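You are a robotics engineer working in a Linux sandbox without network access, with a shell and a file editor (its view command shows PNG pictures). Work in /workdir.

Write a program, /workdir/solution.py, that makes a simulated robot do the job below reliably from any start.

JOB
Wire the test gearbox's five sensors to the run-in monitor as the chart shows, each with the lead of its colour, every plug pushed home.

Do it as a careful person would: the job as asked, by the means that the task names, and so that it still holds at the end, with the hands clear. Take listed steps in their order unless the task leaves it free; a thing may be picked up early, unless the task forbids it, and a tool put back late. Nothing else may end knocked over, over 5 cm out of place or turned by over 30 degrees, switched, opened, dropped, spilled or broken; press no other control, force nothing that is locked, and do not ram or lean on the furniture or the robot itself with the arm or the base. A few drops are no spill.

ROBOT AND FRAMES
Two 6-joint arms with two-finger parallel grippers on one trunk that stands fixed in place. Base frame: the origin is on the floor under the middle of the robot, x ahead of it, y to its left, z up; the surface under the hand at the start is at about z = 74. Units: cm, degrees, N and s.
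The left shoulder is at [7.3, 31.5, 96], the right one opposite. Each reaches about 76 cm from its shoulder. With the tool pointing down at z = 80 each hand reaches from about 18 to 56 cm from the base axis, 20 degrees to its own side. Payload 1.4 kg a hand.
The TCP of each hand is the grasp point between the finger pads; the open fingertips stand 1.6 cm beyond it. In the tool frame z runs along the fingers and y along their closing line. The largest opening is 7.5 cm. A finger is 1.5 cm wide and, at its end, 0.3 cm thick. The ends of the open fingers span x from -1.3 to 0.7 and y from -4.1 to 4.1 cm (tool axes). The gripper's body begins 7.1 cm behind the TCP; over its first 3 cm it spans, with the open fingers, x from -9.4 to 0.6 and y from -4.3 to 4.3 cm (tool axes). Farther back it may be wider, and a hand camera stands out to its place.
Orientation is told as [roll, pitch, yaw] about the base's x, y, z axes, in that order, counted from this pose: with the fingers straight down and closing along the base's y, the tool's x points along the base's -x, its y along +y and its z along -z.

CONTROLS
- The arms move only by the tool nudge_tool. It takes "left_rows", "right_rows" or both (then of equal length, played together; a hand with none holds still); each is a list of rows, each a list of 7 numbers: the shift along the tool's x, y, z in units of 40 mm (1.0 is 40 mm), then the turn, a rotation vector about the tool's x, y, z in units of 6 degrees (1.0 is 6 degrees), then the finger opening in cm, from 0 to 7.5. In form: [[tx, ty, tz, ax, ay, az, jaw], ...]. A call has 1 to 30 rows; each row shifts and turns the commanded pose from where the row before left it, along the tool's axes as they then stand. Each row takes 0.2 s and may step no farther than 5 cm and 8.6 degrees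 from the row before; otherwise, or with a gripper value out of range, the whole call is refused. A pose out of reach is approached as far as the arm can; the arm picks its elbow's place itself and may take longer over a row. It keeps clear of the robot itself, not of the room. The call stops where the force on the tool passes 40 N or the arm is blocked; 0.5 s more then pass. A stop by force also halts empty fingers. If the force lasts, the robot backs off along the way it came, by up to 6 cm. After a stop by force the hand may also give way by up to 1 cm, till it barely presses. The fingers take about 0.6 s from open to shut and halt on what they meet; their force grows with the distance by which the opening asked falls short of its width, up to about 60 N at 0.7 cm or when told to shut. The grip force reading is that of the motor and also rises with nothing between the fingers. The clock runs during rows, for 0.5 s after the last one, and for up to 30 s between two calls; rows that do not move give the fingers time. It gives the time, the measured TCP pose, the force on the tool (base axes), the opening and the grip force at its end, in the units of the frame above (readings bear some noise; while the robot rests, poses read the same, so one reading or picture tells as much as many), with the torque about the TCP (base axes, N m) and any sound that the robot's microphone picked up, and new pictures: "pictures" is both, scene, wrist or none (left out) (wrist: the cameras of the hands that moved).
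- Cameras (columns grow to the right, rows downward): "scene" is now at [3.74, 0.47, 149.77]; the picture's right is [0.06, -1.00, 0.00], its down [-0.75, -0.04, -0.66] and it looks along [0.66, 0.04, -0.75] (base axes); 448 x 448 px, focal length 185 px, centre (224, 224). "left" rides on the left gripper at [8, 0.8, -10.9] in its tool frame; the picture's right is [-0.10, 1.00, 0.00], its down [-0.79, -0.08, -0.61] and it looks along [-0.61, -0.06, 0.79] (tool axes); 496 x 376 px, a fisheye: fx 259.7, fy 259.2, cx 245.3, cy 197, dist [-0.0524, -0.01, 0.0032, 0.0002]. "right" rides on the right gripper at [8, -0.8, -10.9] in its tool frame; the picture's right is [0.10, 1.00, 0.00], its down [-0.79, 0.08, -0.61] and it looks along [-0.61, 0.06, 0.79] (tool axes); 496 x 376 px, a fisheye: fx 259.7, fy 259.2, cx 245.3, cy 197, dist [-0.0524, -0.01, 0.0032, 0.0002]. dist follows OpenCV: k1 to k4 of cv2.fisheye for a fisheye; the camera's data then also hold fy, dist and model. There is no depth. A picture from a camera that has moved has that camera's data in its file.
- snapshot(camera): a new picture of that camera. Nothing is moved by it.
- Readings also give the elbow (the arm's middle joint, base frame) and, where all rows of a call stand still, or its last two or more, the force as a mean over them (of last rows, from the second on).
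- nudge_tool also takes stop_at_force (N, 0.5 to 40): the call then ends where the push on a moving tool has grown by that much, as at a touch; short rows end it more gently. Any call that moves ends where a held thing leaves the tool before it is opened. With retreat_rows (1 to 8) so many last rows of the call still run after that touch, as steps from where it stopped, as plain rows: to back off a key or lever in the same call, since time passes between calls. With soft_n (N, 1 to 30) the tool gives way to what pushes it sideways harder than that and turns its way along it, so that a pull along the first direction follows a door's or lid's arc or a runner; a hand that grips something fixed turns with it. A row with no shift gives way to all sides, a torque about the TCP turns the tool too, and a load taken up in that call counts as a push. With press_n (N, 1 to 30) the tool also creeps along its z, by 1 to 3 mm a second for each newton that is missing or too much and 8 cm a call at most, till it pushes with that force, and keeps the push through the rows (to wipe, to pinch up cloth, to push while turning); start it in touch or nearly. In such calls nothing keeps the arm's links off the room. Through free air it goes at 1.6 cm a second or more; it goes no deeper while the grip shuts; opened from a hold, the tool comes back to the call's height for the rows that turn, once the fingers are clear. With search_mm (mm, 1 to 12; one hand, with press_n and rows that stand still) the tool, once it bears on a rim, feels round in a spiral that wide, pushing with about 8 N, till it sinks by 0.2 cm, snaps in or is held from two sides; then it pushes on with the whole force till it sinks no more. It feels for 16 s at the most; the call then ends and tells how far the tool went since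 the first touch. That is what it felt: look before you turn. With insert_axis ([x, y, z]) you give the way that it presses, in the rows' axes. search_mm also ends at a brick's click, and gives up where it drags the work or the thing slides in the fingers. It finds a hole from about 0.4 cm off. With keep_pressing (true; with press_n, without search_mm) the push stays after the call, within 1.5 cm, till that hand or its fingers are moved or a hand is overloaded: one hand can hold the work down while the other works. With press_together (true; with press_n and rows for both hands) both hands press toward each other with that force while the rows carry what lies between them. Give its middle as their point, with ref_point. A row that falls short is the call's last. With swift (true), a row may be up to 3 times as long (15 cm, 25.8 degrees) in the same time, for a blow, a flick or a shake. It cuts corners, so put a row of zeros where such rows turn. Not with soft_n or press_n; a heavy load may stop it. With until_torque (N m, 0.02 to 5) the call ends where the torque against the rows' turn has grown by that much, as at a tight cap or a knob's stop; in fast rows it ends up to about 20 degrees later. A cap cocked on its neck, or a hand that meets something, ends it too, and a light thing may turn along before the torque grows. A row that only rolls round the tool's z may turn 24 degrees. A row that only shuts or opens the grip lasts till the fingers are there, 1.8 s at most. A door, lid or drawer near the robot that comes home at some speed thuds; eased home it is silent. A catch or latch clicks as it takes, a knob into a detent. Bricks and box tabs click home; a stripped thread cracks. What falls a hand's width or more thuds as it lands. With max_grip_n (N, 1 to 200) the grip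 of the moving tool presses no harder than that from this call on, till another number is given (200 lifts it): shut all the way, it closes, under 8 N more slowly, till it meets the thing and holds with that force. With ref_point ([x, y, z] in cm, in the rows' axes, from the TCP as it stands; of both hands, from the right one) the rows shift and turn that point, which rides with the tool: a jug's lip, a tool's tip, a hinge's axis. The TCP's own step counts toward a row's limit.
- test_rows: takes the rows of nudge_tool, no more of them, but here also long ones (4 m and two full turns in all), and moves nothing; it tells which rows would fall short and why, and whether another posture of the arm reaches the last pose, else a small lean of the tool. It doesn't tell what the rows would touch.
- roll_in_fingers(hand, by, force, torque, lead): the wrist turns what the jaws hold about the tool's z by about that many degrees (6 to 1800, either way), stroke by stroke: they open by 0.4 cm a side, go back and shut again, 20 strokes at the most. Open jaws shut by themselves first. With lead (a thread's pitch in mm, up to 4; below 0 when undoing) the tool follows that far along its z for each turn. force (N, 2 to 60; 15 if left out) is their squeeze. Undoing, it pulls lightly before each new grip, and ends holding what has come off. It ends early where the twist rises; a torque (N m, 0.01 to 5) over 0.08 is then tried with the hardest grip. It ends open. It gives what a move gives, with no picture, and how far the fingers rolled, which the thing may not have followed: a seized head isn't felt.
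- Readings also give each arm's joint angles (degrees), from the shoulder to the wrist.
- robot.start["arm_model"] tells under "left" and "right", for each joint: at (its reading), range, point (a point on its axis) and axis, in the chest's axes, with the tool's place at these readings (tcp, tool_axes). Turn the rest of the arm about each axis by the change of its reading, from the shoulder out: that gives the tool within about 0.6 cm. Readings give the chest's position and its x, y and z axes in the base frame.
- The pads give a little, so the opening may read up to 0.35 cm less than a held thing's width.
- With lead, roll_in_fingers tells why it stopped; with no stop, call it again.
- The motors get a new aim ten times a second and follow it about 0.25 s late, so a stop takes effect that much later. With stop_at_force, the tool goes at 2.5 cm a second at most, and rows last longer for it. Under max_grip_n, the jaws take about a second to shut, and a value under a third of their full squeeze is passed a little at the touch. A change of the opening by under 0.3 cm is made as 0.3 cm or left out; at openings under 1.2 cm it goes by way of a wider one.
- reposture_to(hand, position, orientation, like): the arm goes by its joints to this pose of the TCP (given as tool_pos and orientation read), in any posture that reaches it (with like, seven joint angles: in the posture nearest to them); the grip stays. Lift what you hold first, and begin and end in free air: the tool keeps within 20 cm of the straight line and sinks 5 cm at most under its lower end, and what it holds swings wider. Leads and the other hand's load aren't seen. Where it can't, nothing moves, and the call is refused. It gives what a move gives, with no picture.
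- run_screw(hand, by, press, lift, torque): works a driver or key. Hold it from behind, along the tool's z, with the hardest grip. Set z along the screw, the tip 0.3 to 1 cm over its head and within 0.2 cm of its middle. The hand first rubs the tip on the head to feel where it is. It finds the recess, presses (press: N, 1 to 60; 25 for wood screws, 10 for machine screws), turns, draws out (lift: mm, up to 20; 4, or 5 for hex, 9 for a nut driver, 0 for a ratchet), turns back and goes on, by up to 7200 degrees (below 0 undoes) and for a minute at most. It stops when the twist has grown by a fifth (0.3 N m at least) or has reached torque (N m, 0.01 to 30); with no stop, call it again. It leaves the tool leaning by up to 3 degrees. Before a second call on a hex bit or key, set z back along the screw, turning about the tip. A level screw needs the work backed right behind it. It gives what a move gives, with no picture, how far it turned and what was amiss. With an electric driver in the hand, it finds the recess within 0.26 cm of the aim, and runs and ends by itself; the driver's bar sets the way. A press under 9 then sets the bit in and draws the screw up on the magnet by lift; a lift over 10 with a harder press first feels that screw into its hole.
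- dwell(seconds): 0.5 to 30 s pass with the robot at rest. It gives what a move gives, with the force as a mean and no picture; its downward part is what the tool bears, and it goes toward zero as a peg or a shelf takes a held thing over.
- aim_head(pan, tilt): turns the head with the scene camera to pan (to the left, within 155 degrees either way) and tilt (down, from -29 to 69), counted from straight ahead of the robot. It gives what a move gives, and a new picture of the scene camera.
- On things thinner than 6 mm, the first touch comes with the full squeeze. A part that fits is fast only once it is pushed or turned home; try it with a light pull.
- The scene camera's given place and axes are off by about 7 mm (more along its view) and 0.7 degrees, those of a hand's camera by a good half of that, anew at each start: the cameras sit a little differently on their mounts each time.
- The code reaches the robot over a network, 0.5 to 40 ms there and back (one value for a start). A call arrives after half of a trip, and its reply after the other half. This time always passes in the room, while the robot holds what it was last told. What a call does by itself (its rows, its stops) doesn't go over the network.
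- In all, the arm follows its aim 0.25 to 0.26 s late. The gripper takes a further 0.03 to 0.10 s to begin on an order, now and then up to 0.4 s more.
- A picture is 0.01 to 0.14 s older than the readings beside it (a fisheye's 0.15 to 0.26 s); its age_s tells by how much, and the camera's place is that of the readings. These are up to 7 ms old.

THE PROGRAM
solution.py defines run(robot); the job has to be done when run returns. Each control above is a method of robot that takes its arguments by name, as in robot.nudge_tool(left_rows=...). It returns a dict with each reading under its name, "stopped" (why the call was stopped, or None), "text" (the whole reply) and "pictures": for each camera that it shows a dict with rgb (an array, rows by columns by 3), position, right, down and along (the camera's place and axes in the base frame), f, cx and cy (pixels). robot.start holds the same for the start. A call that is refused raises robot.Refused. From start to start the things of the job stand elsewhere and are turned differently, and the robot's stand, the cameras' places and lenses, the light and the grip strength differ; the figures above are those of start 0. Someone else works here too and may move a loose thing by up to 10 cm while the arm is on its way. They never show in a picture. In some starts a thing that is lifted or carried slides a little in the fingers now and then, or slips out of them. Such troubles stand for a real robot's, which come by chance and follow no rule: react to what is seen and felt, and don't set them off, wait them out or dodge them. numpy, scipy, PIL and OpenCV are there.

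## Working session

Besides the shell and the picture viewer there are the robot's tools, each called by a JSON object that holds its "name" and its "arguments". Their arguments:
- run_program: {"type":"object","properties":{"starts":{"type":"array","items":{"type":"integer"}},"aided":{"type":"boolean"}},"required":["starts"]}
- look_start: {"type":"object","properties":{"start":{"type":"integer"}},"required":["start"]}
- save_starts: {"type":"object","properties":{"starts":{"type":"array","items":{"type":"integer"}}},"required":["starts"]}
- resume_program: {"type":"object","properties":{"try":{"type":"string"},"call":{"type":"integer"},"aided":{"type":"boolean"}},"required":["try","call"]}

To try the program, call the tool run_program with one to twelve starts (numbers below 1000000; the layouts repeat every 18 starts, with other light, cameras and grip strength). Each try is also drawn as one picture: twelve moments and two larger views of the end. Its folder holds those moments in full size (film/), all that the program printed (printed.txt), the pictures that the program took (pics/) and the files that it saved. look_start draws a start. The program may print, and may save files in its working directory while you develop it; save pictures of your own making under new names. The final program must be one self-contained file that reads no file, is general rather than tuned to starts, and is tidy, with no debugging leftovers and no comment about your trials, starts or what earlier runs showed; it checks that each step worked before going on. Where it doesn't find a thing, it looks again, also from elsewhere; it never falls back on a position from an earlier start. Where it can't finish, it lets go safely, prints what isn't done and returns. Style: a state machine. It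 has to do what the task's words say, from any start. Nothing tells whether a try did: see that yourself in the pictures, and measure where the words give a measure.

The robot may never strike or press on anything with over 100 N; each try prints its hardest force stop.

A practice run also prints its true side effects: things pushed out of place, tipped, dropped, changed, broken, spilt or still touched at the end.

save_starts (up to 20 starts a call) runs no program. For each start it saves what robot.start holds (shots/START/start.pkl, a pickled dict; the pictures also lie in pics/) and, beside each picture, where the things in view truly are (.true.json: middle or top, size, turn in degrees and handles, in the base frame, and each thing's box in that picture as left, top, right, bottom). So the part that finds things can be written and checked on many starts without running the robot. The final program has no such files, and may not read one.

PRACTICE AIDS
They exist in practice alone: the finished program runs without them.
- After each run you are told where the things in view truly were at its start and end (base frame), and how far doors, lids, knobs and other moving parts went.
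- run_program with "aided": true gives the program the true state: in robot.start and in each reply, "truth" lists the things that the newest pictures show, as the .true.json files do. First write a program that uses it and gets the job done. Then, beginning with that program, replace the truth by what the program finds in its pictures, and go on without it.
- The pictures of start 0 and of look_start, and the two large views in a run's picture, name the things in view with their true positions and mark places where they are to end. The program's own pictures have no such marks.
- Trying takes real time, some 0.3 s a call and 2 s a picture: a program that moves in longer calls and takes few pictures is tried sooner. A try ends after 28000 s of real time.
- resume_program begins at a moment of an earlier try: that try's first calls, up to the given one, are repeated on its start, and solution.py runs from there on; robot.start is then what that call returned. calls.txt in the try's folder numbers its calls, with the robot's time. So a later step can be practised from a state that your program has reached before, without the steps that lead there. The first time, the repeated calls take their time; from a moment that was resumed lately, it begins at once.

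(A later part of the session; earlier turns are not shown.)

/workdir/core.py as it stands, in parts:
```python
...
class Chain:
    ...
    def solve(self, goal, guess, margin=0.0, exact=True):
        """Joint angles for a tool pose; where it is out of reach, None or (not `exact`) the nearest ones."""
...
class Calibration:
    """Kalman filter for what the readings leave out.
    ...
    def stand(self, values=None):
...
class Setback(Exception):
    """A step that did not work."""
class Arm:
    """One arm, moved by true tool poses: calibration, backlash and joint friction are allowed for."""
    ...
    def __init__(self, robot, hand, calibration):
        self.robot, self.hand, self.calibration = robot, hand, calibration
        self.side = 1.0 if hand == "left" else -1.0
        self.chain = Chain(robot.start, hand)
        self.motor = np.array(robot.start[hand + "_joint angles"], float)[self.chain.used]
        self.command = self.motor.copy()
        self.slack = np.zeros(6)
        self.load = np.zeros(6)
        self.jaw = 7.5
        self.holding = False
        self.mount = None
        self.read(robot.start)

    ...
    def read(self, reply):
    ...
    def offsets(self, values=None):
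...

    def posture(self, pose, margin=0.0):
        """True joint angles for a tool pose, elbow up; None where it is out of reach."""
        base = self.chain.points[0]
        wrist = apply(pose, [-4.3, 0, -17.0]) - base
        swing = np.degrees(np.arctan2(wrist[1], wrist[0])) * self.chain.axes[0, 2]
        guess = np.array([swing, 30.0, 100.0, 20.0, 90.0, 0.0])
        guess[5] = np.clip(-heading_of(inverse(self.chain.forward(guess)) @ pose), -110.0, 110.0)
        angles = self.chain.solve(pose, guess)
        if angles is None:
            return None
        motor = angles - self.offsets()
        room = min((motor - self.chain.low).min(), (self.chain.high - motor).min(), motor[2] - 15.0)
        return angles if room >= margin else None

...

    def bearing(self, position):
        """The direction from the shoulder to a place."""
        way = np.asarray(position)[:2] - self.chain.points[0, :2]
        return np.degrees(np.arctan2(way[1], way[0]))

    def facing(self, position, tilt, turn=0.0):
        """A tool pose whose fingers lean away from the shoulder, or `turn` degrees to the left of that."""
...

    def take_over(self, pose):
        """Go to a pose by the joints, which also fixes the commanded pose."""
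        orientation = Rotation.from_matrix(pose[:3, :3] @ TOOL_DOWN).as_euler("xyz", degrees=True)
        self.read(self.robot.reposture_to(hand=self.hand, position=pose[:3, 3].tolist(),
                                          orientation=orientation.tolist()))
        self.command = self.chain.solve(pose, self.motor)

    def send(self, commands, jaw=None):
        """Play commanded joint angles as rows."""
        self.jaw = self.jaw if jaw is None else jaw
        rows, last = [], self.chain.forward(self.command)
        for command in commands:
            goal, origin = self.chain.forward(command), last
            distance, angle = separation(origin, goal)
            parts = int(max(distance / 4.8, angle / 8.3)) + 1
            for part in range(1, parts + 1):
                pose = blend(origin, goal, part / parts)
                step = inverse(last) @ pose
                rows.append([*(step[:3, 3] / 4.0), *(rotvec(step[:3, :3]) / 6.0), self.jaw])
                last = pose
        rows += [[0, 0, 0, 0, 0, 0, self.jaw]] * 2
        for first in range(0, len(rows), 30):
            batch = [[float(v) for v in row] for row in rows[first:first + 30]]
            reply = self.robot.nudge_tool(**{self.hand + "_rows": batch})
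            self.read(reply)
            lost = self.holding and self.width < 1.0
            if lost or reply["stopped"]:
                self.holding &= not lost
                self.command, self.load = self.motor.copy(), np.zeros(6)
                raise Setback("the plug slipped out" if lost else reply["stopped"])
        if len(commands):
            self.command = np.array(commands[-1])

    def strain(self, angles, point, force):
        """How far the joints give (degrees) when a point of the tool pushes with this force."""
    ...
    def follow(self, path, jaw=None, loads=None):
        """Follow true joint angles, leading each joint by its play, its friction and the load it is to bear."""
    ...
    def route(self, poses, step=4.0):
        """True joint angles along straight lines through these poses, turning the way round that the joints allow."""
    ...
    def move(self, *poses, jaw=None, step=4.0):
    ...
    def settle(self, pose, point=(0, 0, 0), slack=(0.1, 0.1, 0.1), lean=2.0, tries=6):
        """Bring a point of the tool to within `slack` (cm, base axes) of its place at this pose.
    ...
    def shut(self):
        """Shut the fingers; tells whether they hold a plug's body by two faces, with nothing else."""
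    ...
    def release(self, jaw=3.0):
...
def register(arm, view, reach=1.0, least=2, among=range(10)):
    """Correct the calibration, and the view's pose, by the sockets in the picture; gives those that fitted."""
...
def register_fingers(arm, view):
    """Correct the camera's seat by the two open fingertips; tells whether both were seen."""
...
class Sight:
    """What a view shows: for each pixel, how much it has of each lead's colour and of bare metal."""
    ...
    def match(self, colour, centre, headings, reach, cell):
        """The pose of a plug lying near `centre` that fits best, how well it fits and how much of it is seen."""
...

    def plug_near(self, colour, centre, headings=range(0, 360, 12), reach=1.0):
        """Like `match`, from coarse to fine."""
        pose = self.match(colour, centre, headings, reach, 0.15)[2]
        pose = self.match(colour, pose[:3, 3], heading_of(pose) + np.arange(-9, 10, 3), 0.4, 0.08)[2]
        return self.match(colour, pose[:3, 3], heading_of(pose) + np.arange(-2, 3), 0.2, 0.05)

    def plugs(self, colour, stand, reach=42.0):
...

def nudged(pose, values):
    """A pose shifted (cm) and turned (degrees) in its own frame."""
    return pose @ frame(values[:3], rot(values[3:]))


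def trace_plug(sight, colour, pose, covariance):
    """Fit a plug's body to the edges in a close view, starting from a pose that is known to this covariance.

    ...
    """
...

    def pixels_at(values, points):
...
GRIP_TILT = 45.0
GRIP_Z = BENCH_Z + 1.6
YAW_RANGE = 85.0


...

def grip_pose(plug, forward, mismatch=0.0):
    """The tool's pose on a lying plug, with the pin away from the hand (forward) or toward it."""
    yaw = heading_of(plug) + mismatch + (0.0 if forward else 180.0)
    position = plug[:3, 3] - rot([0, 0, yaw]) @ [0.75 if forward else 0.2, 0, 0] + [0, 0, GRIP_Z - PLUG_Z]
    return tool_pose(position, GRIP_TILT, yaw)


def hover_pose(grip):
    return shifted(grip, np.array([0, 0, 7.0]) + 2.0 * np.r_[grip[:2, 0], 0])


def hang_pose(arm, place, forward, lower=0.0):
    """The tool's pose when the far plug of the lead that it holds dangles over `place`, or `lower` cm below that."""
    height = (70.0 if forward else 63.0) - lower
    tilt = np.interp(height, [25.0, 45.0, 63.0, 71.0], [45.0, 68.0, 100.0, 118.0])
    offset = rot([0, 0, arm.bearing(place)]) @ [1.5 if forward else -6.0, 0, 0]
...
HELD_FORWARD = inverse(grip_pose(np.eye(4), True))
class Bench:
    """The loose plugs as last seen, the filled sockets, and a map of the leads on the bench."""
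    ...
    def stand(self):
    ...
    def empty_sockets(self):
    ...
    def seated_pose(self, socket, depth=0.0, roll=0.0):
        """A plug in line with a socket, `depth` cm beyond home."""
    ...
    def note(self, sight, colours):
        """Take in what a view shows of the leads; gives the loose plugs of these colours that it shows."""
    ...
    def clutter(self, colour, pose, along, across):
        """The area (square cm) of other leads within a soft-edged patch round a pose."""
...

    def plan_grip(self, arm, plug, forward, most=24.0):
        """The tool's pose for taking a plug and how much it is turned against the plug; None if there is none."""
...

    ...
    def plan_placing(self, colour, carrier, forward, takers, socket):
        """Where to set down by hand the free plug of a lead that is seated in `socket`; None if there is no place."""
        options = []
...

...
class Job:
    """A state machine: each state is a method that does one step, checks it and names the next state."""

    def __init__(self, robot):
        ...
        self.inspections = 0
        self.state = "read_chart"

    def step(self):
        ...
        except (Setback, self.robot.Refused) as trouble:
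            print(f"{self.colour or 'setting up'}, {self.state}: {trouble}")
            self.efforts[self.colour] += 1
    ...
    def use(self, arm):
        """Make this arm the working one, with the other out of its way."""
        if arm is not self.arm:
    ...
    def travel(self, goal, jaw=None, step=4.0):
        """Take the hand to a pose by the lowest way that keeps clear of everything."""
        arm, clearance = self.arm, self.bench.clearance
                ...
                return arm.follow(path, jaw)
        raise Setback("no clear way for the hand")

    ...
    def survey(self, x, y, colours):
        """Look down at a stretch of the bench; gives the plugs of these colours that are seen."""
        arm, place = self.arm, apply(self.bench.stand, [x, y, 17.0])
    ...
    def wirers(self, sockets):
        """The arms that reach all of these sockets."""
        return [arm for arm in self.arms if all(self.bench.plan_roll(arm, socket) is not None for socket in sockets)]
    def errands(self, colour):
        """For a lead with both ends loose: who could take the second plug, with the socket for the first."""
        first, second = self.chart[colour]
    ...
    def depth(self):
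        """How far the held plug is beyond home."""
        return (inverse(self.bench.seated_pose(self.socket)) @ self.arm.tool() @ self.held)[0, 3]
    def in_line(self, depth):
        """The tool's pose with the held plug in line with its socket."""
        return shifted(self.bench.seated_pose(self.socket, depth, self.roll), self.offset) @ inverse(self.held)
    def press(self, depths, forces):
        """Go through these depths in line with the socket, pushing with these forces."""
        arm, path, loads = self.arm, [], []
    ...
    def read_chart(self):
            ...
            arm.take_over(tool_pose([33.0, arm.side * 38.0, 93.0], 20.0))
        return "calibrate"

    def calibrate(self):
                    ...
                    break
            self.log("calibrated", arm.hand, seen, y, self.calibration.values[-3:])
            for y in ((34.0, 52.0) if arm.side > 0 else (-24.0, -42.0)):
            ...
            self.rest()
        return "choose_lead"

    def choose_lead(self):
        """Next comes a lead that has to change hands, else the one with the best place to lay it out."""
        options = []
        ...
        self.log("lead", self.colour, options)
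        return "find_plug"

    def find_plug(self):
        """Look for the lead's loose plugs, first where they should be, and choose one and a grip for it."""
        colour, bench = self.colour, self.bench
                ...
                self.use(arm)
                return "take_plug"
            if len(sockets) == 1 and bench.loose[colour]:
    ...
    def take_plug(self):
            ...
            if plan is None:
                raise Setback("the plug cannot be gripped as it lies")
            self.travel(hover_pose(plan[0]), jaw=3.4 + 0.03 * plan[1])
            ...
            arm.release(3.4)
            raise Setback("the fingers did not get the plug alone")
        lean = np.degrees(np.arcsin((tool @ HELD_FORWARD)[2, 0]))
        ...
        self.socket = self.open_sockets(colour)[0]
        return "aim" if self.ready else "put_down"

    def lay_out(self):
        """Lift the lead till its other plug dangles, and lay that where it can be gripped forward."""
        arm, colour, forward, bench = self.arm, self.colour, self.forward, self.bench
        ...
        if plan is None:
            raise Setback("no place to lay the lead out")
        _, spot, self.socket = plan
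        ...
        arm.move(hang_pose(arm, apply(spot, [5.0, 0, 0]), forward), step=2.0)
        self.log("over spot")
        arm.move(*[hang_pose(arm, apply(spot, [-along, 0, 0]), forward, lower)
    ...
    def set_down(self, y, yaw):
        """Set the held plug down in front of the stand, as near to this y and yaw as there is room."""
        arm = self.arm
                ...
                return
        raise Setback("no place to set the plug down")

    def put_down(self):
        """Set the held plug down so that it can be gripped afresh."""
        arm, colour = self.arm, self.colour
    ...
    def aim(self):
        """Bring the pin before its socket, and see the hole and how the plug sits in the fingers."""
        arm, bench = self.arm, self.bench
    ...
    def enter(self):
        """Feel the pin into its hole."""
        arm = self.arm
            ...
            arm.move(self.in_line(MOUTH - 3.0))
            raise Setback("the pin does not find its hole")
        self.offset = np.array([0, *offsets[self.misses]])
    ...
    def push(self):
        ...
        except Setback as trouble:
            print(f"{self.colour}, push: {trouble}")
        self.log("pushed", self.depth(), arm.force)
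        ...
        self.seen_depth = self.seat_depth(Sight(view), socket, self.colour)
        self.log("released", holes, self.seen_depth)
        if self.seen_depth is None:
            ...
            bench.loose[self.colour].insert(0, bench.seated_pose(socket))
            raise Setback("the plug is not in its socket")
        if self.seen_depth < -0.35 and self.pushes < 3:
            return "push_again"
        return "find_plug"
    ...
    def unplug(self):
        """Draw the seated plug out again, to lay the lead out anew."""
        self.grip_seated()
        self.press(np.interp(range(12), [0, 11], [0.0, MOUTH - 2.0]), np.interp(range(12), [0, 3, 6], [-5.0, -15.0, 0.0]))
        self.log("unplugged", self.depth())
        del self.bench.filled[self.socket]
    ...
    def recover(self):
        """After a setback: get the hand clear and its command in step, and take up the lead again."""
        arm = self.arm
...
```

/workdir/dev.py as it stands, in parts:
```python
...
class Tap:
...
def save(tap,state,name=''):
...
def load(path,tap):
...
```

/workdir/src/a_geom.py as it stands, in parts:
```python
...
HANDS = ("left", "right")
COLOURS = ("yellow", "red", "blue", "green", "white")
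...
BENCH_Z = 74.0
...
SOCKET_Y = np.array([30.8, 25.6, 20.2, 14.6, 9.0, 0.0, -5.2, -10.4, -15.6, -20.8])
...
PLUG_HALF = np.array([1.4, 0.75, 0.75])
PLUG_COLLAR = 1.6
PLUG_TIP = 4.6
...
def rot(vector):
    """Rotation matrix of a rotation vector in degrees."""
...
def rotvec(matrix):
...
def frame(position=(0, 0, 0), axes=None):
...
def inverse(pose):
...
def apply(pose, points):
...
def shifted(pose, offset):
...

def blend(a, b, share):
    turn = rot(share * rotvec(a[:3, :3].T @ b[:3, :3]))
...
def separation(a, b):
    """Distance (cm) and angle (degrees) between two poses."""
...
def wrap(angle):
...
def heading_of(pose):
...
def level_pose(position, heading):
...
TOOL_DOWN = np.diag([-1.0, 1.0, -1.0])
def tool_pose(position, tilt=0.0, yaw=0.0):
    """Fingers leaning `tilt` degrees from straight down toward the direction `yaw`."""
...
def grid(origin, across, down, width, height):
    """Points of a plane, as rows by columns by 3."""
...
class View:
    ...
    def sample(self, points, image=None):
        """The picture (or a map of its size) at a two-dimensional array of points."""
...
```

```bash
cd /workdir; cp -r src src_draft2; python - <<'E'
s=open('src/b_arm.py').read()
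s=s.replace('''        self.holding = False
        self.mount = None''','''        self.holding = False
        self.astray = True
        self.mount = None''')
a=s.index('    def posture('); b=s.index('    def bearing(')
s=s[:a]+'''    def posture(self, pose):
        """True joint angles for a tool pose, elbow up; None where it is out of reach."""
        base = self.chain.points[0]
        wrist = apply(pose, [-4.3, 0, -17.0]) - base
        swing = np.degrees(np.arctan2(wrist[1], wrist[0])) * self.chain.axes[0, 2]
        guess = np.array([swing, 30.0, 100.0, 20.0, 90.0, 0.0])
        guess[5] = np.clip(-heading_of(inverse(self.chain.forward(guess)) @ pose), -110.0, 110.0)
        return self.chain.solve(pose, guess)

    def reaches(self, *poses, margin=2.0, bend=17.0):
        """Whether the joints stay `margin` degrees within their ranges, and the elbow bent, at all these poses."""
        for pose in poses:
            angles = self.posture(pose)
            if angles is None:
                return False
            motor = angles - self.offsets()
            if min((motor - self.chain.low).min(), (self.chain.high - motor).min()) < margin or motor[2] < bend:
                return False
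        return True

'''+s[b:]
a=s.index('    def take_over('); b=s.index('    def send(')
s=s[:a]+'''    def take_over(self, pose):
        """Go to a pose by the joints, which also fixes the commanded pose."""
        orientation = Rotation.from_matrix(pose[:3, :3] @ TOOL_DOWN).as_euler("xyz", degrees=True)
        self.read(self.robot.reposture_to(hand=self.hand, position=pose[:3, 3].tolist(), orientation=orientation.tolist(),
                                          like=list(self.reply[self.hand + "_joint angles"])))
        self.command, self.astray = self.chain.solve(pose, self.motor, exact=False), False

'''+s[b:]
s=s.replace('''                self.command, self.load = self.motor.copy(), np.zeros(6)
''','''                self.command, self.load, self.astray = self.motor.copy(), np.zeros(6), True
''')
open('src/b_arm.py','w').write(s)

s=open('src/d_plugs.py').read()
s=s.replace('''        pose = self.match(colour, centre, headings, reach, 0.15)[2]
''','''        pose = self.match(colour, centre, headings, reach, 0.15)[2]
        if colour == "white" and self.relief_light(nudged(pose, [0, 0, 0, 0, 0, 180])) > self.relief_light(pose) + 0.12:
            pose = nudged(pose, [0, 0, 0, 0, 0, 180])
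''')
s=s.replace('''    def plug_near(''','''    def relief_light(self, pose):
        """How bright a white plug's strain relief would be at this pose; its pin is darker."""
        return self.view.sample(apply(pose, grid([-2.0, -0.15, 0.2], [-0.2, 0, 0], [0, 0.1, 0], 6, 4)), self.light).mean()

    def plug_near(''')
a=s.index('def nudged('); b=s.index('def trace_plug(')
nudged=s[a:b]; s=s[:a]+s[b:]
open('src/d_plugs.py','w').write(s)
s=open('src/a_geom.py').read()
s=s.replace('def blend(',nudged+'def blend(')
open('src/a_geom.py','w').write(s)

s=open('src/e_bench.py').read()
s=s.replace('''GRIP_Z = BENCH_Z + 1.6
YAW_RANGE = 85.0
''','''YAW_RANGE = 100.0
LEAD_SPAN = 53.0
''')
a=s.index('def grip_pose('); b=s.index('def hover_pose(')
s=s[:a]+'''def grip_pose(plug, forward, mismatch=0.0):
    """The tool's pose on a lying plug, with the pin away from the hand (forward) or toward it."""
    droop = np.clip(-np.degrees(np.arcsin(plug[2, 0])), -8.0, 14.0) if forward else 0.0
    place = level_pose(plug[:3, 3], heading_of(plug) + mismatch + (0.0 if forward else 180.0))
    return nudged(place, [0, 0, 0, 0, droop, 0]) @ tool_pose([-1.0 if forward else -0.2, 0, 1.0], GRIP_TILT)


def between_fingers(tool, plug):
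    """A plug's pose in the tool frame once the fingers have squared it."""
    local = inverse(tool) @ plug
    axis = local[:3, 0] * [1, 0, 1] / np.hypot(local[0, 0], local[2, 0])
    return frame(local[:3, 3] * [1, 0, 1], np.c_[axis, [0, 1, 0], np.cross(axis, [0, 1, 0])])


'''+s[b:]
a=s.index('    def plan_grip(')
s=s[:a]+'''    def plan_grip(self, arm, plug, forward, most=24.0, bend=17.0):
        """How far the tool is to be turned against a plug to take it; None if it cannot be taken so."""
        for mismatch in sorted(np.arange(-most, most + 1, 6.0), key=abs):
            grip = grip_pose(plug, forward, mismatch)
            if abs(wrap(heading_of(grip) + 180.0 - arm.bearing(grip[:3, 3]))) > YAW_RANGE:
                continue
            poses = grip, hover_pose(grip)
            if min(map(self.clearance, poses)) > 0.3 and arm.reaches(*poses, bend=bend):
                return mismatch
        return None

    def plan_roll(self, arm, socket):
        """How far a plug is to be rolled for the arm to push it into a socket; None if it is out of reach."""
        for roll in -arm.side * np.array([0.0, 10.0, 20.0, 30.0]):
            if arm.reaches(*[self.seated_pose(socket, depth, roll) @ inverse(HELD_FORWARD) for depth in (1.5, -7.0)],
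                           margin=4.0, bend=19.0):
                return roll
        return None

    def spots(self, colour):
        """Places for a loose plug whose lead runs along the stand's front, each with a cost for what is in the way."""
        others = [plug[:3, 3] + along * plug[:3, 0] for other in COLOURS if other != colour
                  for plug in self.loose[other] for along in (0.0, 2.5)] + [np.zeros(3)]
        for x, y, way in itertools.product((-12.5, -10.0, -7.0, -3.0, 1.0, 5.0), np.arange(-48.0, 57.0, 2.0), (1.0, -1.0)):
            beside = y > 44.0 + max(x, 0.0) if way > 0 else y < -34.0 - max(x, 0.0)
            if x > -10.0 and not beside:
                continue
            spot = self.stand @ level_pose([x, y, PLUG_HALF[2]], np.degrees(np.arctan2(22.0 * way, x + 13.0)))
            cost = 0.15 * self.clutter(colour, spot @ frame([-1.0, 0, 0]), 7.0, 4.5)
            cost += 0.8 * np.exp(-np.sum((apply(inverse(spot), others) / [6.5, 4.5, 9.0]) ** 2, axis=1)).sum()
            cost += 0.3 * (x < -11.0) + max(0.0, spot[1, 3] - 53.0, -45.0 - spot[1, 3]) / 3.0
            cost += sum(3.0 * np.exp(-((way * (y - SOCKET_Y[socket]) + 5.0) / 13.0) ** 4) for socket in self.filled)
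            yield cost, spot, way

    def slack(self, spot, way, y):
        """The lead that is left over between a spot and a place before the stand; below zero where there is none."""
        x, spot_y = self.local(spot[:3, 3])[:2]
        span = way * (spot_y - y)
        return LEAD_SPAN - span - 0.4 * max(0.0, x + 6.0) if span > 10.0 else -1.0

    @staticmethod
    def swing_cost(taker, plug, slack):
        """The more slack its lead has, the more a plug may swing out of the range in which it can be taken."""
        spare = YAW_RANGE + 8.0 - abs(wrap(heading_of(plug) - taker.bearing(plug[:3, 3])))
        return 2.0 * ((14.0 + 2.0 * slack) / max(spare, 1.0)) ** 2

    def plan_laying(self, colour, carrier, errands):
        """Where to lay a dangling plug.

        Each errand names an arm that could take it from there, and the socket that the carrier goes on
        to, or None.  Gives the cost, the plug's pose and the socket; None if there is no such place.
        """
        options = []
        for (cost, spot, way), (taker, socket) in itertools.product(self.spots(colour), errands):
            if socket is not None:
                slack = self.slack(spot, way, SOCKET_Y[socket])
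            else:
                end = self.local([0, carrier.side * (-16.0 if way == carrier.side else 46.0), 0])[1]
                slack = max(0.0, self.slack(spot, way, end)) if way * (self.local(spot[:3, 3])[1] - end) > 10.0 else -1.0
            if slack >= 0.0:
                options.append((cost + self.swing_cost(taker, spot, slack), spot, socket, taker))
        for cost, spot, socket, taker in sorted(options, key=lambda option: option[0])[:200]:
            if (carrier.reaches(hang_pose(carrier, apply(spot, [4.0, 0, 0]), socket is not None))
                    and all(self.plan_grip(taker, shifted(spot, offset), True, 6.0, 50.0) is not None
                            for offset in ([2.0, 0, 0], 5.0 * spot[:3, 0]))):
                return cost, spot, socket
        return None

    def plan_placing(self, colour, carrier, forward, takers, socket):
        """Where to set down by hand the free plug of a lead that is seated in `socket`; None if there is no place."""
        options = []
        for cost, spot, way in self.spots(colour):
            slack = self.slack(spot, way, SOCKET_Y[socket])
            for turn, taker in itertools.product(np.arange(-45.0, 46.0, 7.5) if slack >= 0.0 else [], takers):
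                plug = spot @ frame(axes=rot([0, 0, turn]))
                if abs(wrap(heading_of(plug) + 180.0 * (not forward) - carrier.bearing(plug[:3, 3]))) < YAW_RANGE:
                    swing = self.swing_cost(taker, spot, slack) + self.swing_cost(taker, plug, slack)
                    options.append((cost + (turn / 45.0) ** 2 + swing / 2.0, plug, taker))
        for _, plug, taker in sorted(options, key=lambda option: option[0])[:300]:
            if (self.plan_grip(carrier, plug, forward, 0.0) is not None
                    and self.plan_grip(taker, plug, True, 12.0, 40.0) is not None):
                return plug
        return None
'''
open('src/e_bench.py','w').write(s)
E
cat > src/g_job.py <<'E'


# ---------------------------------------------------------------- the job

MOUTH = PLUG_COLLAR - PLUG_TIP
PATIENCE = 14
PECKS = ((0.0, 0.0), (0.0, 0.25), (0.0, -0.25), (0.25, 0.0), (-0.25, 0.0), (0.0, 0.5), (0.0, -0.5))


def spread(*deviations):
    return np.diag(np.square(deviations))


class Job:
    """A state machine: each state is a method that does one step, checks it and names the next state."""

    def __init__(self, robot):
        self.robot = robot
        self.calibration = Calibration()
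        self.arms = [Arm(robot, hand, self.calibration) for hand in HANDS]
        self.bench = Bench(self.calibration)
        self.chart = {}
        self.efforts = dict.fromkeys((*COLOURS, None), 0)
        self.tried = []
        self.colour = None
        self.arm = self.arms[0]
        self.socket = None
        self.placings = 0
        self.pushes = 0
        self.inspections = 0
        self.state = "read_chart"

    def step(self):
        try:
            self.state = getattr(self, self.state)()
        except (Setback, self.robot.Refused) as trouble:
            print(f"{self.colour or 'setting up'}, {self.state}: {trouble}")
            self.efforts[self.colour] += 1
            self.state = "recover"

    def log(self, *words):
        pass

    # -- helpers

    def use(self, arm):
        """Make this arm the working one, with the other out of its way."""
        if arm is not self.arm:
            self.rest()
        self.arm = arm

    def travel(self, goal, jaw=None, step=4.0):
        """Take the hand to a pose by the lowest way that keeps clear of everything."""
        arm, clearance = self.arm, self.bench.clearance
        tool = arm.tool()
        least = min(1.5, clearance(tool) - 0.3, clearance(goal) - 0.3)
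        for height, back in ((10.0, 0.0), (10.0, 5.0), (16.0, 2.0), (24.0, 0.0), (24.0, 8.0), (7.0, 2.0)):
            vias = [shifted(pose, [-back, 0, max(0.0, BENCH_Z + height - pose[2, 3])]) for pose in (tool, goal)]
            vias = [via for via, end in zip(vias, (tool, goal)) if separation(via, end)[0] > 1.0 and arm.reaches(via)]
            path = arm.route([*vias, goal], step)
            if all(clearance(arm.chain.forward(angles)) > least for angles in path):
                return arm.follow(path, jaw)
        raise Setback("no clear way for the hand")

    def rest(self):
        self.travel(self.arm.facing([27.0, self.arm.side * 44.0, BENCH_Z + 22.0], 20.0))

    def survey(self, x, y, colours):
        """Look down at a stretch of the bench; gives the plugs of these colours that are seen."""
        arm, place = self.arm, apply(self.bench.stand, [x, y, 17.0])
        for pose in (tool_pose(place, 10.0), tool_pose(place, 20.0), arm.facing(place, 30.0), arm.facing(place, 40.0)):
            if arm.reaches(pose, bend=30.0) and self.bench.clearance(pose) > 0.5:
                self.travel(pose, jaw=1.5)
                found = self.bench.note(Sight(arm.look()), colours)
                self.log("survey", y, found)
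                return found
        return {colour: [] for colour in colours}

    def merge(self, colour, plugs):
        old = [p for p in self.bench.loose[colour] if all(separation(p, q)[0] > 2.6 for q in plugs)]
        self.bench.loose[colour] = (plugs + old)[:2]

    def open_sockets(self, colour):
        return [socket for socket in self.chart[colour] if socket not in self.bench.filled]

    def seated_socket(self):
        return next(socket for socket in self.chart[self.colour] if socket in self.bench.filled)

    def wirers(self, sockets):
        """The arms that reach all of these sockets."""
        return [arm for arm in self.arms if all(self.bench.plan_roll(arm, socket) is not None for socket in sockets)]

    def errands(self, colour, carrier):
        """For a lead with both ends loose: who could take the second plug, with the socket for the first."""
        first, second = self.chart[colour]
        return [(taker, socket) for socket, other in ((first, second), (second, first))
                for taker in self.wirers([other]) if carrier in self.wirers([socket])]

    def nearest_wirer(self, socket):
        return min(self.wirers([socket]), key=lambda arm: -arm.side * (SOCKET_Y[socket] - 4.0))

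    def failures(self, plug, arm, forward):
        """How often taking this plug in this way has come to nothing."""
        return sum(separation(plug, old)[0] < 3.0 for old, *way in self.tried if way == [arm, forward])

    def depth(self):
        """How far the held plug is beyond home."""
        return (inverse(self.bench.seated_pose(self.socket)) @ self.arm.tool() @ self.held)[0, 3]

    def in_line(self, depth, twist=0.0):
        """The tool's pose with the held plug in line with its socket."""
        return shifted(self.bench.seated_pose(self.socket, depth, self.roll + twist), self.offset) @ inverse(self.held)

    def press(self, depths, forces, twists=None):
        """Go through these depths in line with the socket, pushing with these forces."""
        arm, path, loads = self.arm, [], []
        angles, axis = arm.angles(), self.bench.stand[:3, 0]
        for depth, force, twist in zip(depths, forces, twists or [0.0] * len(forces)):
            angles = arm.chain.solve(self.in_line(depth, twist), angles, exact=False)
            path.append(angles)
            loads.append(arm.strain(angles, self.held[:3, 3], force * axis))
        arm.follow(path, loads=loads)

    def look_at_held(self):
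        """Correct the calibration by the open holes, and see how the plug sits in the fingers."""
        arm = self.arm
        view = arm.look()
        holes = register(arm, view, 1.0, 1, self.bench.empty_sockets())
        tool = arm.tool()
        plug, _, share = trace_plug(Sight(view), self.colour, tool @ self.held, spread(0.4, 0.06, 0.3, 0.7, 7.0, 0.7))
        change = inverse(tool @ self.held) @ plug
        if share > 0.45:
            self.held = inverse(tool) @ plug
        self.log("held", holes, arm.width, share, change[:3, 3], rotvec(change[:3, :3])[1], tool @ self.held @ frame([1.6, 0, 0]))
        return share > 0.45

    def look_at_socket(self, socket):
        """How far beyond home the plug in a socket is, seen from above; None if there is no such plug."""
        arm, bench = self.arm, self.bench
        view = arm.look()
        holes = register(arm, view, 1.0, 1, bench.empty_sockets())
        plug, _, share = trace_plug(Sight(view), bench.filled[socket], bench.seated_pose(socket, -0.6, self.roll / 2),
                                    spread(0.8, 0.12, 0.06, 15.0, 1.0, 1.0))
        depth = (inverse(bench.seated_pose(socket)) @ plug)[0, 3]
        self.log("seat", socket, holes, depth, share)
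        return depth if share > 0.5 else None

    def over_socket(self, socket):
        return shifted(self.bench.seated_pose(socket, 0.0, self.roll) @ inverse(HELD_FORWARD), [-2.0, 0, 8.0])

    def grip_seated(self):
        """Take hold of the plug in the current socket."""
        self.use(self.nearest_wirer(self.socket))
        arm = self.arm
        self.roll, self.offset, self.held = self.bench.plan_roll(arm, self.socket), np.zeros(3), HELD_FORWARD
        self.forward = self.ready = True
        self.travel(self.over_socket(self.socket), jaw=3.2)
        depth = self.look_at_socket(self.socket)
        if depth is None:
            del self.bench.filled[self.socket]
            raise Setback("the plug is not in its socket")
        grip = self.in_line(depth)
        arm.move(shifted(grip, [-0.3, 0, 2.5]), grip, step=1.5)
        arm.settle(grip, slack=(0.15, 0.1, 0.1), lean=1.2, tries=3)
        self.held = between_fingers(arm.tool(), self.bench.seated_pose(self.socket, depth))
        if not arm.shut():
            arm.release()
            raise Setback("the fingers did not get the plug")

    def set_down(self, y, yaw):
        """Set the held plug down in front of the stand, as near to this y and yaw as there is room."""
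        arm = self.arm
        y = arm.side * np.clip(arm.side * y, -16.0, 48.0)
        for shift, share in itertools.product((0.0, 6.0, 12.0), (1.0, 0.7, 0.4, 0.0)):
            place = np.array([self.bench.stand[0, 3] - 11.0, y + shift * np.sign(arm.side * 25.0 - y), BENCH_Z + 3.5])
            pose = arm.facing(place, GRIP_TILT, share * np.clip(wrap(yaw - arm.bearing(place)), -70.0, 70.0))
            if arm.reaches(pose, hover_pose(pose), bend=30.0) and self.bench.clearance(pose) > 0.5:
                self.travel(pose, step=3.0)
                arm.release(4.0)
                self.bench.loose[self.colour][1:] = [pose]
                self.log("set down")
                return
        raise Setback("no place to set the plug down")

    # -- states

    def read_chart(self):
        self.chart = {"yellow": (0, 7), "red": (1, 6), "blue": (2, 8), "green": (3, 5), "white": (4, 9)}
        self.calibration.values[-3:] = [48.5, 0, 0]
        for arm in self.arms:
            arm.take_over(tool_pose([33.0, arm.side * 38.0, 93.0], 20.0))
        return "calibrate"

    def calibrate(self):
        for arm in self.arms:
            self.arm, seen = arm, 0
            for x, y, z, tilt, yaw in ((38, 16, 87, 55, 0), (40, 2, 84, 55, 0), (38, 20, 88, 55, -40),
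                                       (36, 8, 88, 50, 20), (40, 26, 84, 55, 0)):
                arm.move(tool_pose([x, arm.side * y, z], tilt, arm.side * yaw))
                least = 7 if not seen and arm is self.arms[0] else 3
                seen += bool(register(arm, arm.look(), 1.0 if seen else 4.5, least))
            for y in (22.0, 12.0, 30.0):
                arm.move(tool_pose([34.0, arm.side * y, 84.0]))
                if register_fingers(arm, arm.look()):
                    break
            self.log("calibrated", arm.hand, seen, y, self.calibration.values[-3:])
            for y in ((34.0, 52.0) if arm.side > 0 else (-24.0, -42.0)):
                for colour, plugs in self.survey(-14.0, y, COLOURS).items():
                    self.merge(colour, plugs)
            self.rest()
        return "choose_lead"

    def choose_lead(self):
        """Next comes a lead that has to change hands, else the one with the best place to lay it out."""
        options = []
        for colour in COLOURS:
            sockets, plugs = self.open_sockets(colour), self.bench.loose[colour]
            if sockets and self.efforts[colour] < PATIENCE:
                arm = min(self.wirers(sockets), key=lambda arm: -arm.side * sum(plug[1, 3] for plug in plugs))
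                plan = self.bench.plan_laying(colour, arm, self.errands(colour, arm))
                passes = bool(plugs) and plugs[0][1, 3] * arm.side < -10.0
                options.append(((plan[0] if plan else 50.0) - 100.0 * passes + 20.0 * (not plugs)
                                + 200.0 * (self.efforts[colour] >= PATIENCE // 2), colour))
        if not options:
            return "inspect"
        self.colour, self.placings = min(options)[1], 0
        self.log("lead", self.colour, options)
        return "find_plug"

    def find_plug(self):
        """Look for the lead's loose plugs, first where they should be, and choose one and a grip for it."""
        colour, bench = self.colour, self.bench
        sockets = self.open_sockets(colour)
        if not sockets or self.efforts[colour] >= PATIENCE:
            return "choose_lead"
        wirers = self.wirers(sockets)
        expected = [plug[:3, 3] for plug in bench.loose[colour]]
        likely = [bench.local(place)[1] for place in expected] or [SOCKET_Y[sockets[0]]]
        places = [(-14.0, np.clip(y + 5.0 * np.sign(20.0 - abs(y)) * np.sign(y), -44.0, 52.0)) for y in likely]
        places += sorted([(-14.0, y) for y in np.arange(-44.0, 53.0, 16.0)] + [(0.0, y) for y in (46.0, 56.0, -36.0, -46.0)],
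                         key=lambda place: abs(place[1] - likely[0]) + 1.5 * place[0])
        bench.loose[colour], options = [], []
        for index, (x, y) in enumerate(places):
            self.use(self.arm if y * self.arm.side > -14.0 else self.arms[self.arm.side > 0])
            self.merge(colour, self.survey(x, y, [colour])[colour])
            options = []
            for plug, arm, forward in itertools.product(bench.loose[colour], self.arms, (True, False)):
                mismatch = bench.plan_grip(arm, plug, forward, bend=32.0)
                if mismatch is not None:
                    cost = abs(mismatch) / 12.0 + bench.clutter(colour, plug, 2.5, 2.0) + 2.0 * (arm is not self.arm)
                    cost += max(0.0, 3.0 - bench.clearance(grip_pose(plug, forward, mismatch))) / 2.0
                    cost += 10.0 * (not forward) + 20.0 * (arm not in wirers) + 6.0 * self.failures(plug, arm, forward)
                    options.append((cost, plug, arm, forward))
            settled = options and (min(option[0] for option in options) < 18.0 or index + 1 >= len(likely))
            if settled or len(bench.loose[colour]) >= len(sockets) and len(sockets) == 1:
                break
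        if options:
            _, self.plug, arm, self.forward = min(options, key=lambda option: option[0])
            self.ready = self.forward and arm in wirers
            others = [plug[:3, 3] for plug in bench.loose[colour] if plug is not self.plug]
            others += sorted(expected, key=lambda place: -np.linalg.norm(place - self.plug[:3, 3]))
            self.partner = (others + [self.plug[:3, 3]])[0]
            if len(sockets) == 2 or self.ready or self.placings < 2:
                self.use(arm)
                return "take_plug"
        if len(sockets) == 1:
            self.socket = self.seated_socket()
            self.efforts[colour] += 1
            return "unplug"
        self.efforts[colour] += PATIENCE // 2
        return "choose_lead"

    def take_plug(self):
        """Look at the plug from above and from between the fingers, and grip it."""
        arm, colour, plug, forward = self.arm, self.colour, self.plug, self.forward
        self.bench.loose[colour] = [plug, frame(self.partner)][:len(self.open_sockets(colour))]
        jaw = (3.2, 2.3, 3.8)[self.failures(plug, arm, forward) % 3]
        self.tried.append((plug, arm, forward))

        def plan():
            mismatch = self.bench.plan_grip(arm, plug, forward, 30.0)
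            if mismatch is None:
                raise Setback("the plug cannot be gripped as it lies")
            return mismatch

        for _ in range(3):
            mismatch = plan()
            self.travel(hover_pose(grip_pose(plug, forward, mismatch)), jaw=jaw + 0.03 * abs(mismatch))
            sight = Sight(arm.look())
            fit, _, seen = sight.plug_near(colour, plug[:3, 3], heading_of(plug) + np.arange(-24, 25, 12), 2.5)
            self.log("hover", seen, fit, mismatch, forward, arm.hand)
            distance, angle = separation(seen, plug)
            if fit < 0.42 or angle > 90.0:
                raise Setback("the plug does not lie as it was seen")
            plug = seen
            if distance < 1.5 and angle < 15.0:
                break
        ray = np.r_[apply(inverse(plug), sight.view.pose[:3, 3]), 0, 0, 0]
        doubt = spread(0.4, 0.3, 0.3, 4.0, 6.0, 5.0) + np.outer(ray, ray) / (ray @ ray)
        plug, doubt, share = trace_plug(sight, colour, plug, doubt)
        self.log("above", plug, np.degrees(np.arcsin(-plug[2, 0])), share)
        mismatch = plan()
        grip = grip_pose(plug, forward, mismatch)
        arm.move(shifted(grip, [0, 0, 3.0]), shifted(grip, [0, 0, 0.9]), step=1.5)
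        closer, _, share = trace_plug(Sight(arm.look()), colour, plug, doubt + spread(0.15, 0.15, 0.15, 1.0, 1.0, 1.0))
        self.log("low", closer, np.degrees(np.arcsin(-closer[2, 0])), share)
        if share > 0.35:
            plug = closer
        grip = grip_pose(plug, forward, mismatch)
        arm.move(grip)
        arm.settle(grip, slack=(0.2, 0.2, 0.12), lean=2.5, tries=2)
        self.held = between_fingers(arm.tool(), plug)
        self.log("gripping", arm.tool()[:3, 3] - grip[:3, 3], arm.force)
        if not arm.shut():
            width = arm.width
            arm.release(jaw)
            raise Setback(f"the fingers shut to {width} cm, so not on the plug alone")
        self.log("gripped", arm.width, forward, self.ready)
        self.tried.pop()
        self.aims = 0
        if len(self.open_sockets(colour)) == 2:
            return "lay_out"
        self.socket = self.open_sockets(colour)[0]
        return "aim" if self.ready else "put_down"

    def lay_out(self):
        """Lift the lead till its other plug dangles, and lay that where it can be gripped forward."""
        arm, colour, forward, bench = self.arm, self.colour, self.forward, self.bench
        if self.ready:
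            errands = self.errands(colour, arm)
        else:
            errands = [(taker, None) for taker in self.wirers(self.chart[colour])]
            self.efforts[colour] += 1
        plan = bench.plan_laying(colour, arm, errands)
        if plan is None:
            raise Setback("no place to lay the lead out")
        _, spot, self.socket = plan
        self.log("spot", spot, self.socket, plan[0])
        tool = arm.tool()
        over = np.array([np.clip(self.partner[0], 39.0, 46.0), arm.side * np.clip(arm.side * self.partner[1], 2.0, 54.0), 0])
        while not arm.reaches(hang_pose(arm, over, forward)):
            over += 0.2 * (np.array([40.0, arm.side * 30.0, 0]) - over)
        between = (over + tool[:3, 3]) / 2
        bench.loose[colour] = [frame(over), spot]
        bench.leads[colour][:] = 0.0
        self.travel(arm.facing([*between[:2], BENCH_Z + 36.0], 55.0))
        arm.move(hang_pose(arm, over, forward))
        self.log("hung")
        bench.loose[colour].reverse()
        arm.move(hang_pose(arm, apply(spot, [4.0, 0, 0]), forward), step=2.0)
        self.log("over spot")
        arm.move(*[hang_pose(arm, apply(spot, [-along, 0, 0]), forward, lower)
                   for along, lower in ((-3.0, 4.0), (2.0, 9.0), (9.0, 15.0), (21.0, 27.0))], step=2.5)
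        self.log("laid")
        self.placings = 0
        if self.ready:
            del bench.loose[colour][1:]
            return "aim"
        way = np.sign(spot[1, 0])
        self.set_down(spot[1, 3] - way * (LEAD_SPAN + 1.0), way * 90.0 + 180.0 * (forward))
        return "find_plug"

    def put_down(self):
        """Set the held plug down so that it can be gripped afresh."""
        arm, colour = self.arm, self.colour
        self.placings += 1
        self.efforts[colour] += 1
        sockets, plug = self.open_sockets(colour), None
        if len(sockets) == 1:
            plug = self.bench.plan_placing(colour, arm, self.forward, self.wirers(sockets), self.seated_socket())
        self.log("placing", plug)
        if plug is None:
            self.set_down(arm.tool()[1, 3], 0.0)
            return "find_plug"
        pose = shifted(grip_pose(plug, self.forward), [0, 0, 0.5])
        self.travel(hover_pose(pose), step=3.0)
        arm.move(pose, step=2.0)
        arm.release(3.4)
        self.bench.loose[colour] = [plug]
        self.log("set down")
        return "find_plug"

    def aim(self):
        """Bring the pin before its socket, and see the hole and how the plug sits in the fingers."""
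        arm, bench = self.arm, self.bench
        self.aims += 1
        if self.aims > 3:
            raise Setback("the pin does not find its hole")
        self.roll, self.offset, self.misses, self.pushes = bench.plan_roll(arm, self.socket), np.zeros(3), 0, 0
        pose = bench.seated_pose(self.socket, -7.0, self.roll) @ frame([0, 0, -1.6]) @ inverse(HELD_FORWARD)
        if self.aims == 1:
            self.travel(pose, step=3.0)
        else:
            arm.move(pose, step=2.0)
        self.look_at_held()
        if separation(self.held, HELD_FORWARD)[1] > 20.0 or not arm.reaches(self.in_line(0.0), self.in_line(MOUTH - 1.0)):
            raise Setback("the plug sits askew in the fingers")
        return "enter"

    def enter(self):
        """Feel the pin into its hole."""
        arm = self.arm
        self.offset = np.array([0, *PECKS[self.misses]]) * (1.0 if self.aims % 2 else -1.0)
        pose, tip = self.in_line(MOUTH - 0.7), apply(self.held, [PLUG_TIP, 0, 0])
        arm.move(pose, step=1.5)
        arm.settle(pose, tip, slack=(0.3, 0.07, 0.07), lean=1.5)
        self.log("before", apply(arm.tool(), tip) - apply(pose, tip))
        self.press(MOUTH + np.linspace(-0.3, 1.3, 6), [0, 1, 3, 5, 7, 8])
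        self.log("entered", self.depth() - MOUTH, apply(arm.tool(), tip) - apply(pose, tip), arm.force)
        if self.depth() > MOUTH + 0.75:
            self.look_at_held()
            plug = inverse(self.bench.seated_pose(self.socket)) @ arm.tool() @ self.held
            stray = apply(plug, [PLUG_COLLAR - plug[0, 3], 0, 0])[1:]
            self.log("check", self.depth() - MOUTH, stray, rotvec(plug[:3, :3]))
            if self.depth() > MOUTH + 0.6 and np.linalg.norm(stray) < 0.55:
                return "push"
            self.misses = len(PECKS)
        self.press([MOUTH, MOUTH - 0.5, MOUTH - 1.0], [3, 0, 0])
        self.misses += 1
        return "enter" if self.misses < len(PECKS) else "aim"

    def push(self):
        """Twist and push the plug home, let go and see that it is there."""
        arm, bench, socket = self.arm, self.bench, self.socket
        force = min(22.0 + 3.0 * self.pushes, 30.0)
        self.pushes += 1
        self.offset = np.zeros(3)
        rows = np.arange(18)
        try:
            self.press(np.interp(rows, [0, 7], [self.depth(), 0.1]), np.interp(rows, [0, 7, 14, 17], [9.0, force, force, 0.0]),
                       [0, 3, 6, 0, -6, -6, 0, 6, 6, 0, -6, -6, 0, 4, 0, 0, 0, 0])
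        except Setback as trouble:
            print(f"{self.colour}, push: {trouble}")
        self.log("pushed", self.depth(), arm.force)
        arm.release()
        bench.filled[socket] = self.colour
        arm.move(shifted(arm.tool(), [-0.5, 0, 2.5]), self.over_socket(socket), step=2.0)
        if arm.astray:
            arm.take_over(arm.reading)
        depth = self.look_at_socket(socket)
        self.log("released", depth)
        if depth is None:
            del bench.filled[socket]
            bench.loose[self.colour].insert(0, bench.seated_pose(socket))
            raise Setback("the plug is not in its socket")
        if depth < -0.2 - 0.05 * (self.pushes > 1) and self.pushes < 4:
            return "push_again"
        if not self.open_sockets(self.colour):
            bench.loose[self.colour] = []
        return "find_plug"

    def push_again(self):
        self.grip_seated()
        return "push"

    def unplug(self):
        """Draw the seated plug out again, to lay the lead out anew."""
        self.grip_seated()
        rows = np.arange(12)
        self.press(np.interp(rows, [0, 11], [0.0, MOUTH - 2.0]), np.interp(rows, [0, 3, 6], [-5.0, -15.0, 0.0]))
        self.log("unplugged", self.depth())
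        del self.bench.filled[self.socket]
        self.partner = ([plug[:3, 3] for plug in self.bench.loose[self.colour]] + [self.arm.tool()[:3, 3]])[0]
        self.aims = 0
        return "lay_out"

    def recover(self):
        """After a setback: get the hand clear and its command in step, and take up the lead again."""
        arm = self.arm
        if self.efforts[self.colour] > 2 * PATIENCE or self.colour is None:
            return None
        if not arm.holding:
            arm.release(3.4)
        tool = arm.tool()
        back = 4.0 if arm.holding and self.bench.local(tool[:3, 3])[0] > -9.0 else 1.0
        poses = [shifted(tool, [-back, 0, 0.5]), shifted(tool, [-back, 0, max(0.5, BENCH_Z + 11.0 - tool[2, 3])])]
        if arm.reaches(*poses):
            arm.move(*poses[not arm.holding:], step=3.0)
        if arm.astray:
            arm.take_over(arm.reading)
        return "put_down" if arm.holding else "find_plug"

    def inspect(self):
        self.rest()
        return None
E
./build.sh; python -c "import core"
cat > exp/drive.py <<'E'
from core import *
import core
from dev import *
def fmt(o):
    if isinstance(o,np.ndarray) and o.shape==(4,4): return f'<{o[0,3]:.1f},{o[1,3]:.1f},{o[2,3]:.2f},{heading_of(o):.0f}>'
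    if isinstance(o,dict): return '{'+' '.join(f'{k}:{fmt(v)}' for k,v in o.items() if not(isinstance(v,list) and not v))+'}'
    if isinstance(o,(list,tuple)): return '['+','.join(fmt(v) for v in o)+']'
    if isinstance(o,(float,np.floating)): return f'{o:.2f}'
    return str(o)
FILM=os.path.exists('/workdir/FILM')
LOG=[None,None,None]
def log(self,*w):
    r=self.robot; s=f'{r.n} '+' '.join(fmt(x) for x in w)
    if FILM and w[0] in('laid','set down'): r.snapshot(camera='scene')
    if r.truth and self.colour and w[0] in ('laid','set down','seat','held','low'):
        s+='  T '+' '.join(f"{t['centre']}/{t['yaw']-90:.0f}/{t.get('tilt')}" for t in plugs(r,self.colour))
    print(s,file=LOG[0],flush=True)
Job.log=log
look=Arm.look
def spy(self):
    v=look(self); j=LOG[2]
    try: stand=j.bench.stand
    except Exception: stand=None
    pickle.dump(dict(n=self.robot.n,hand=self.hand,pose=v.pose,tool=self.tool(),stand=stand,state=j.state,colour=j.colour,filled=dict(j.bench.filled),held=getattr(j,'held',None),socket=j.socket,caller=sys._getframe(1).f_code.co_name),LOG[1]); LOG[1].flush()
    return v
Arm.look=spy
def drive(robot,ck=None,until=None,limit=1500,setup=None):
    import builtins,traceback
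    cv2.setNumThreads(1)
    LOG[0]=open('dev.txt','w'); LOG[1]=open('views.pkl','wb')
    def both(*a,**k):
        builtins.print(r.n,*[str(x)[:110] for x in a],**k); builtins.print(r.n,'!!',*a,file=LOG[0],flush=True)
    core.print=both
    if ck: r=Tap(robot,int(os.path.basename(ck)[:4])); job=load('/workdir/runs/'+ck,r)
    else: r=Tap(robot); job=Job(r)
    LOG[2]=job
    if setup: setup(job)
    t0=time.time()
    while job.state and not (until and until(job)) and r.n<limit and not os.path.exists('/workdir/STOP'):
        for a in job.arms: a.reply={k:v for k,v in a.reply.items() if k not in('pictures','truth')}
        save(r,job,job.state)
        try: job.step()
        except Exception:
            both(traceback.format_exc()[-100:]); builtins.print(traceback.format_exc(),file=LOG[0],flush=True); break
    both('END',job.state,len(job.bench.filled),job.efforts,r.n,'calls',int(time.time()-t0),'s',int(time.process_time()),'cpu')
E
cat > solution.py <<'E'
import sys
sys.path[:0]=['/workdir','/workdir/exp']
from drive import drive
def run(robot): drive(robot,limit=900)
E
rm -f FILM; sed -n 1,30p runs/022_start0/calls.txt | head -5; df -h /workdir | tail -1; env | grep -i -E 'thread|omp'
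```

```text
1 1.1 s aim_head
2 2.2 s reposture_to
3 3.3 s reposture_to
4 6.2 s nudge_tool
5 7.3 s dwell
/dev/vda        252G  2.5G   79G   4% /
```

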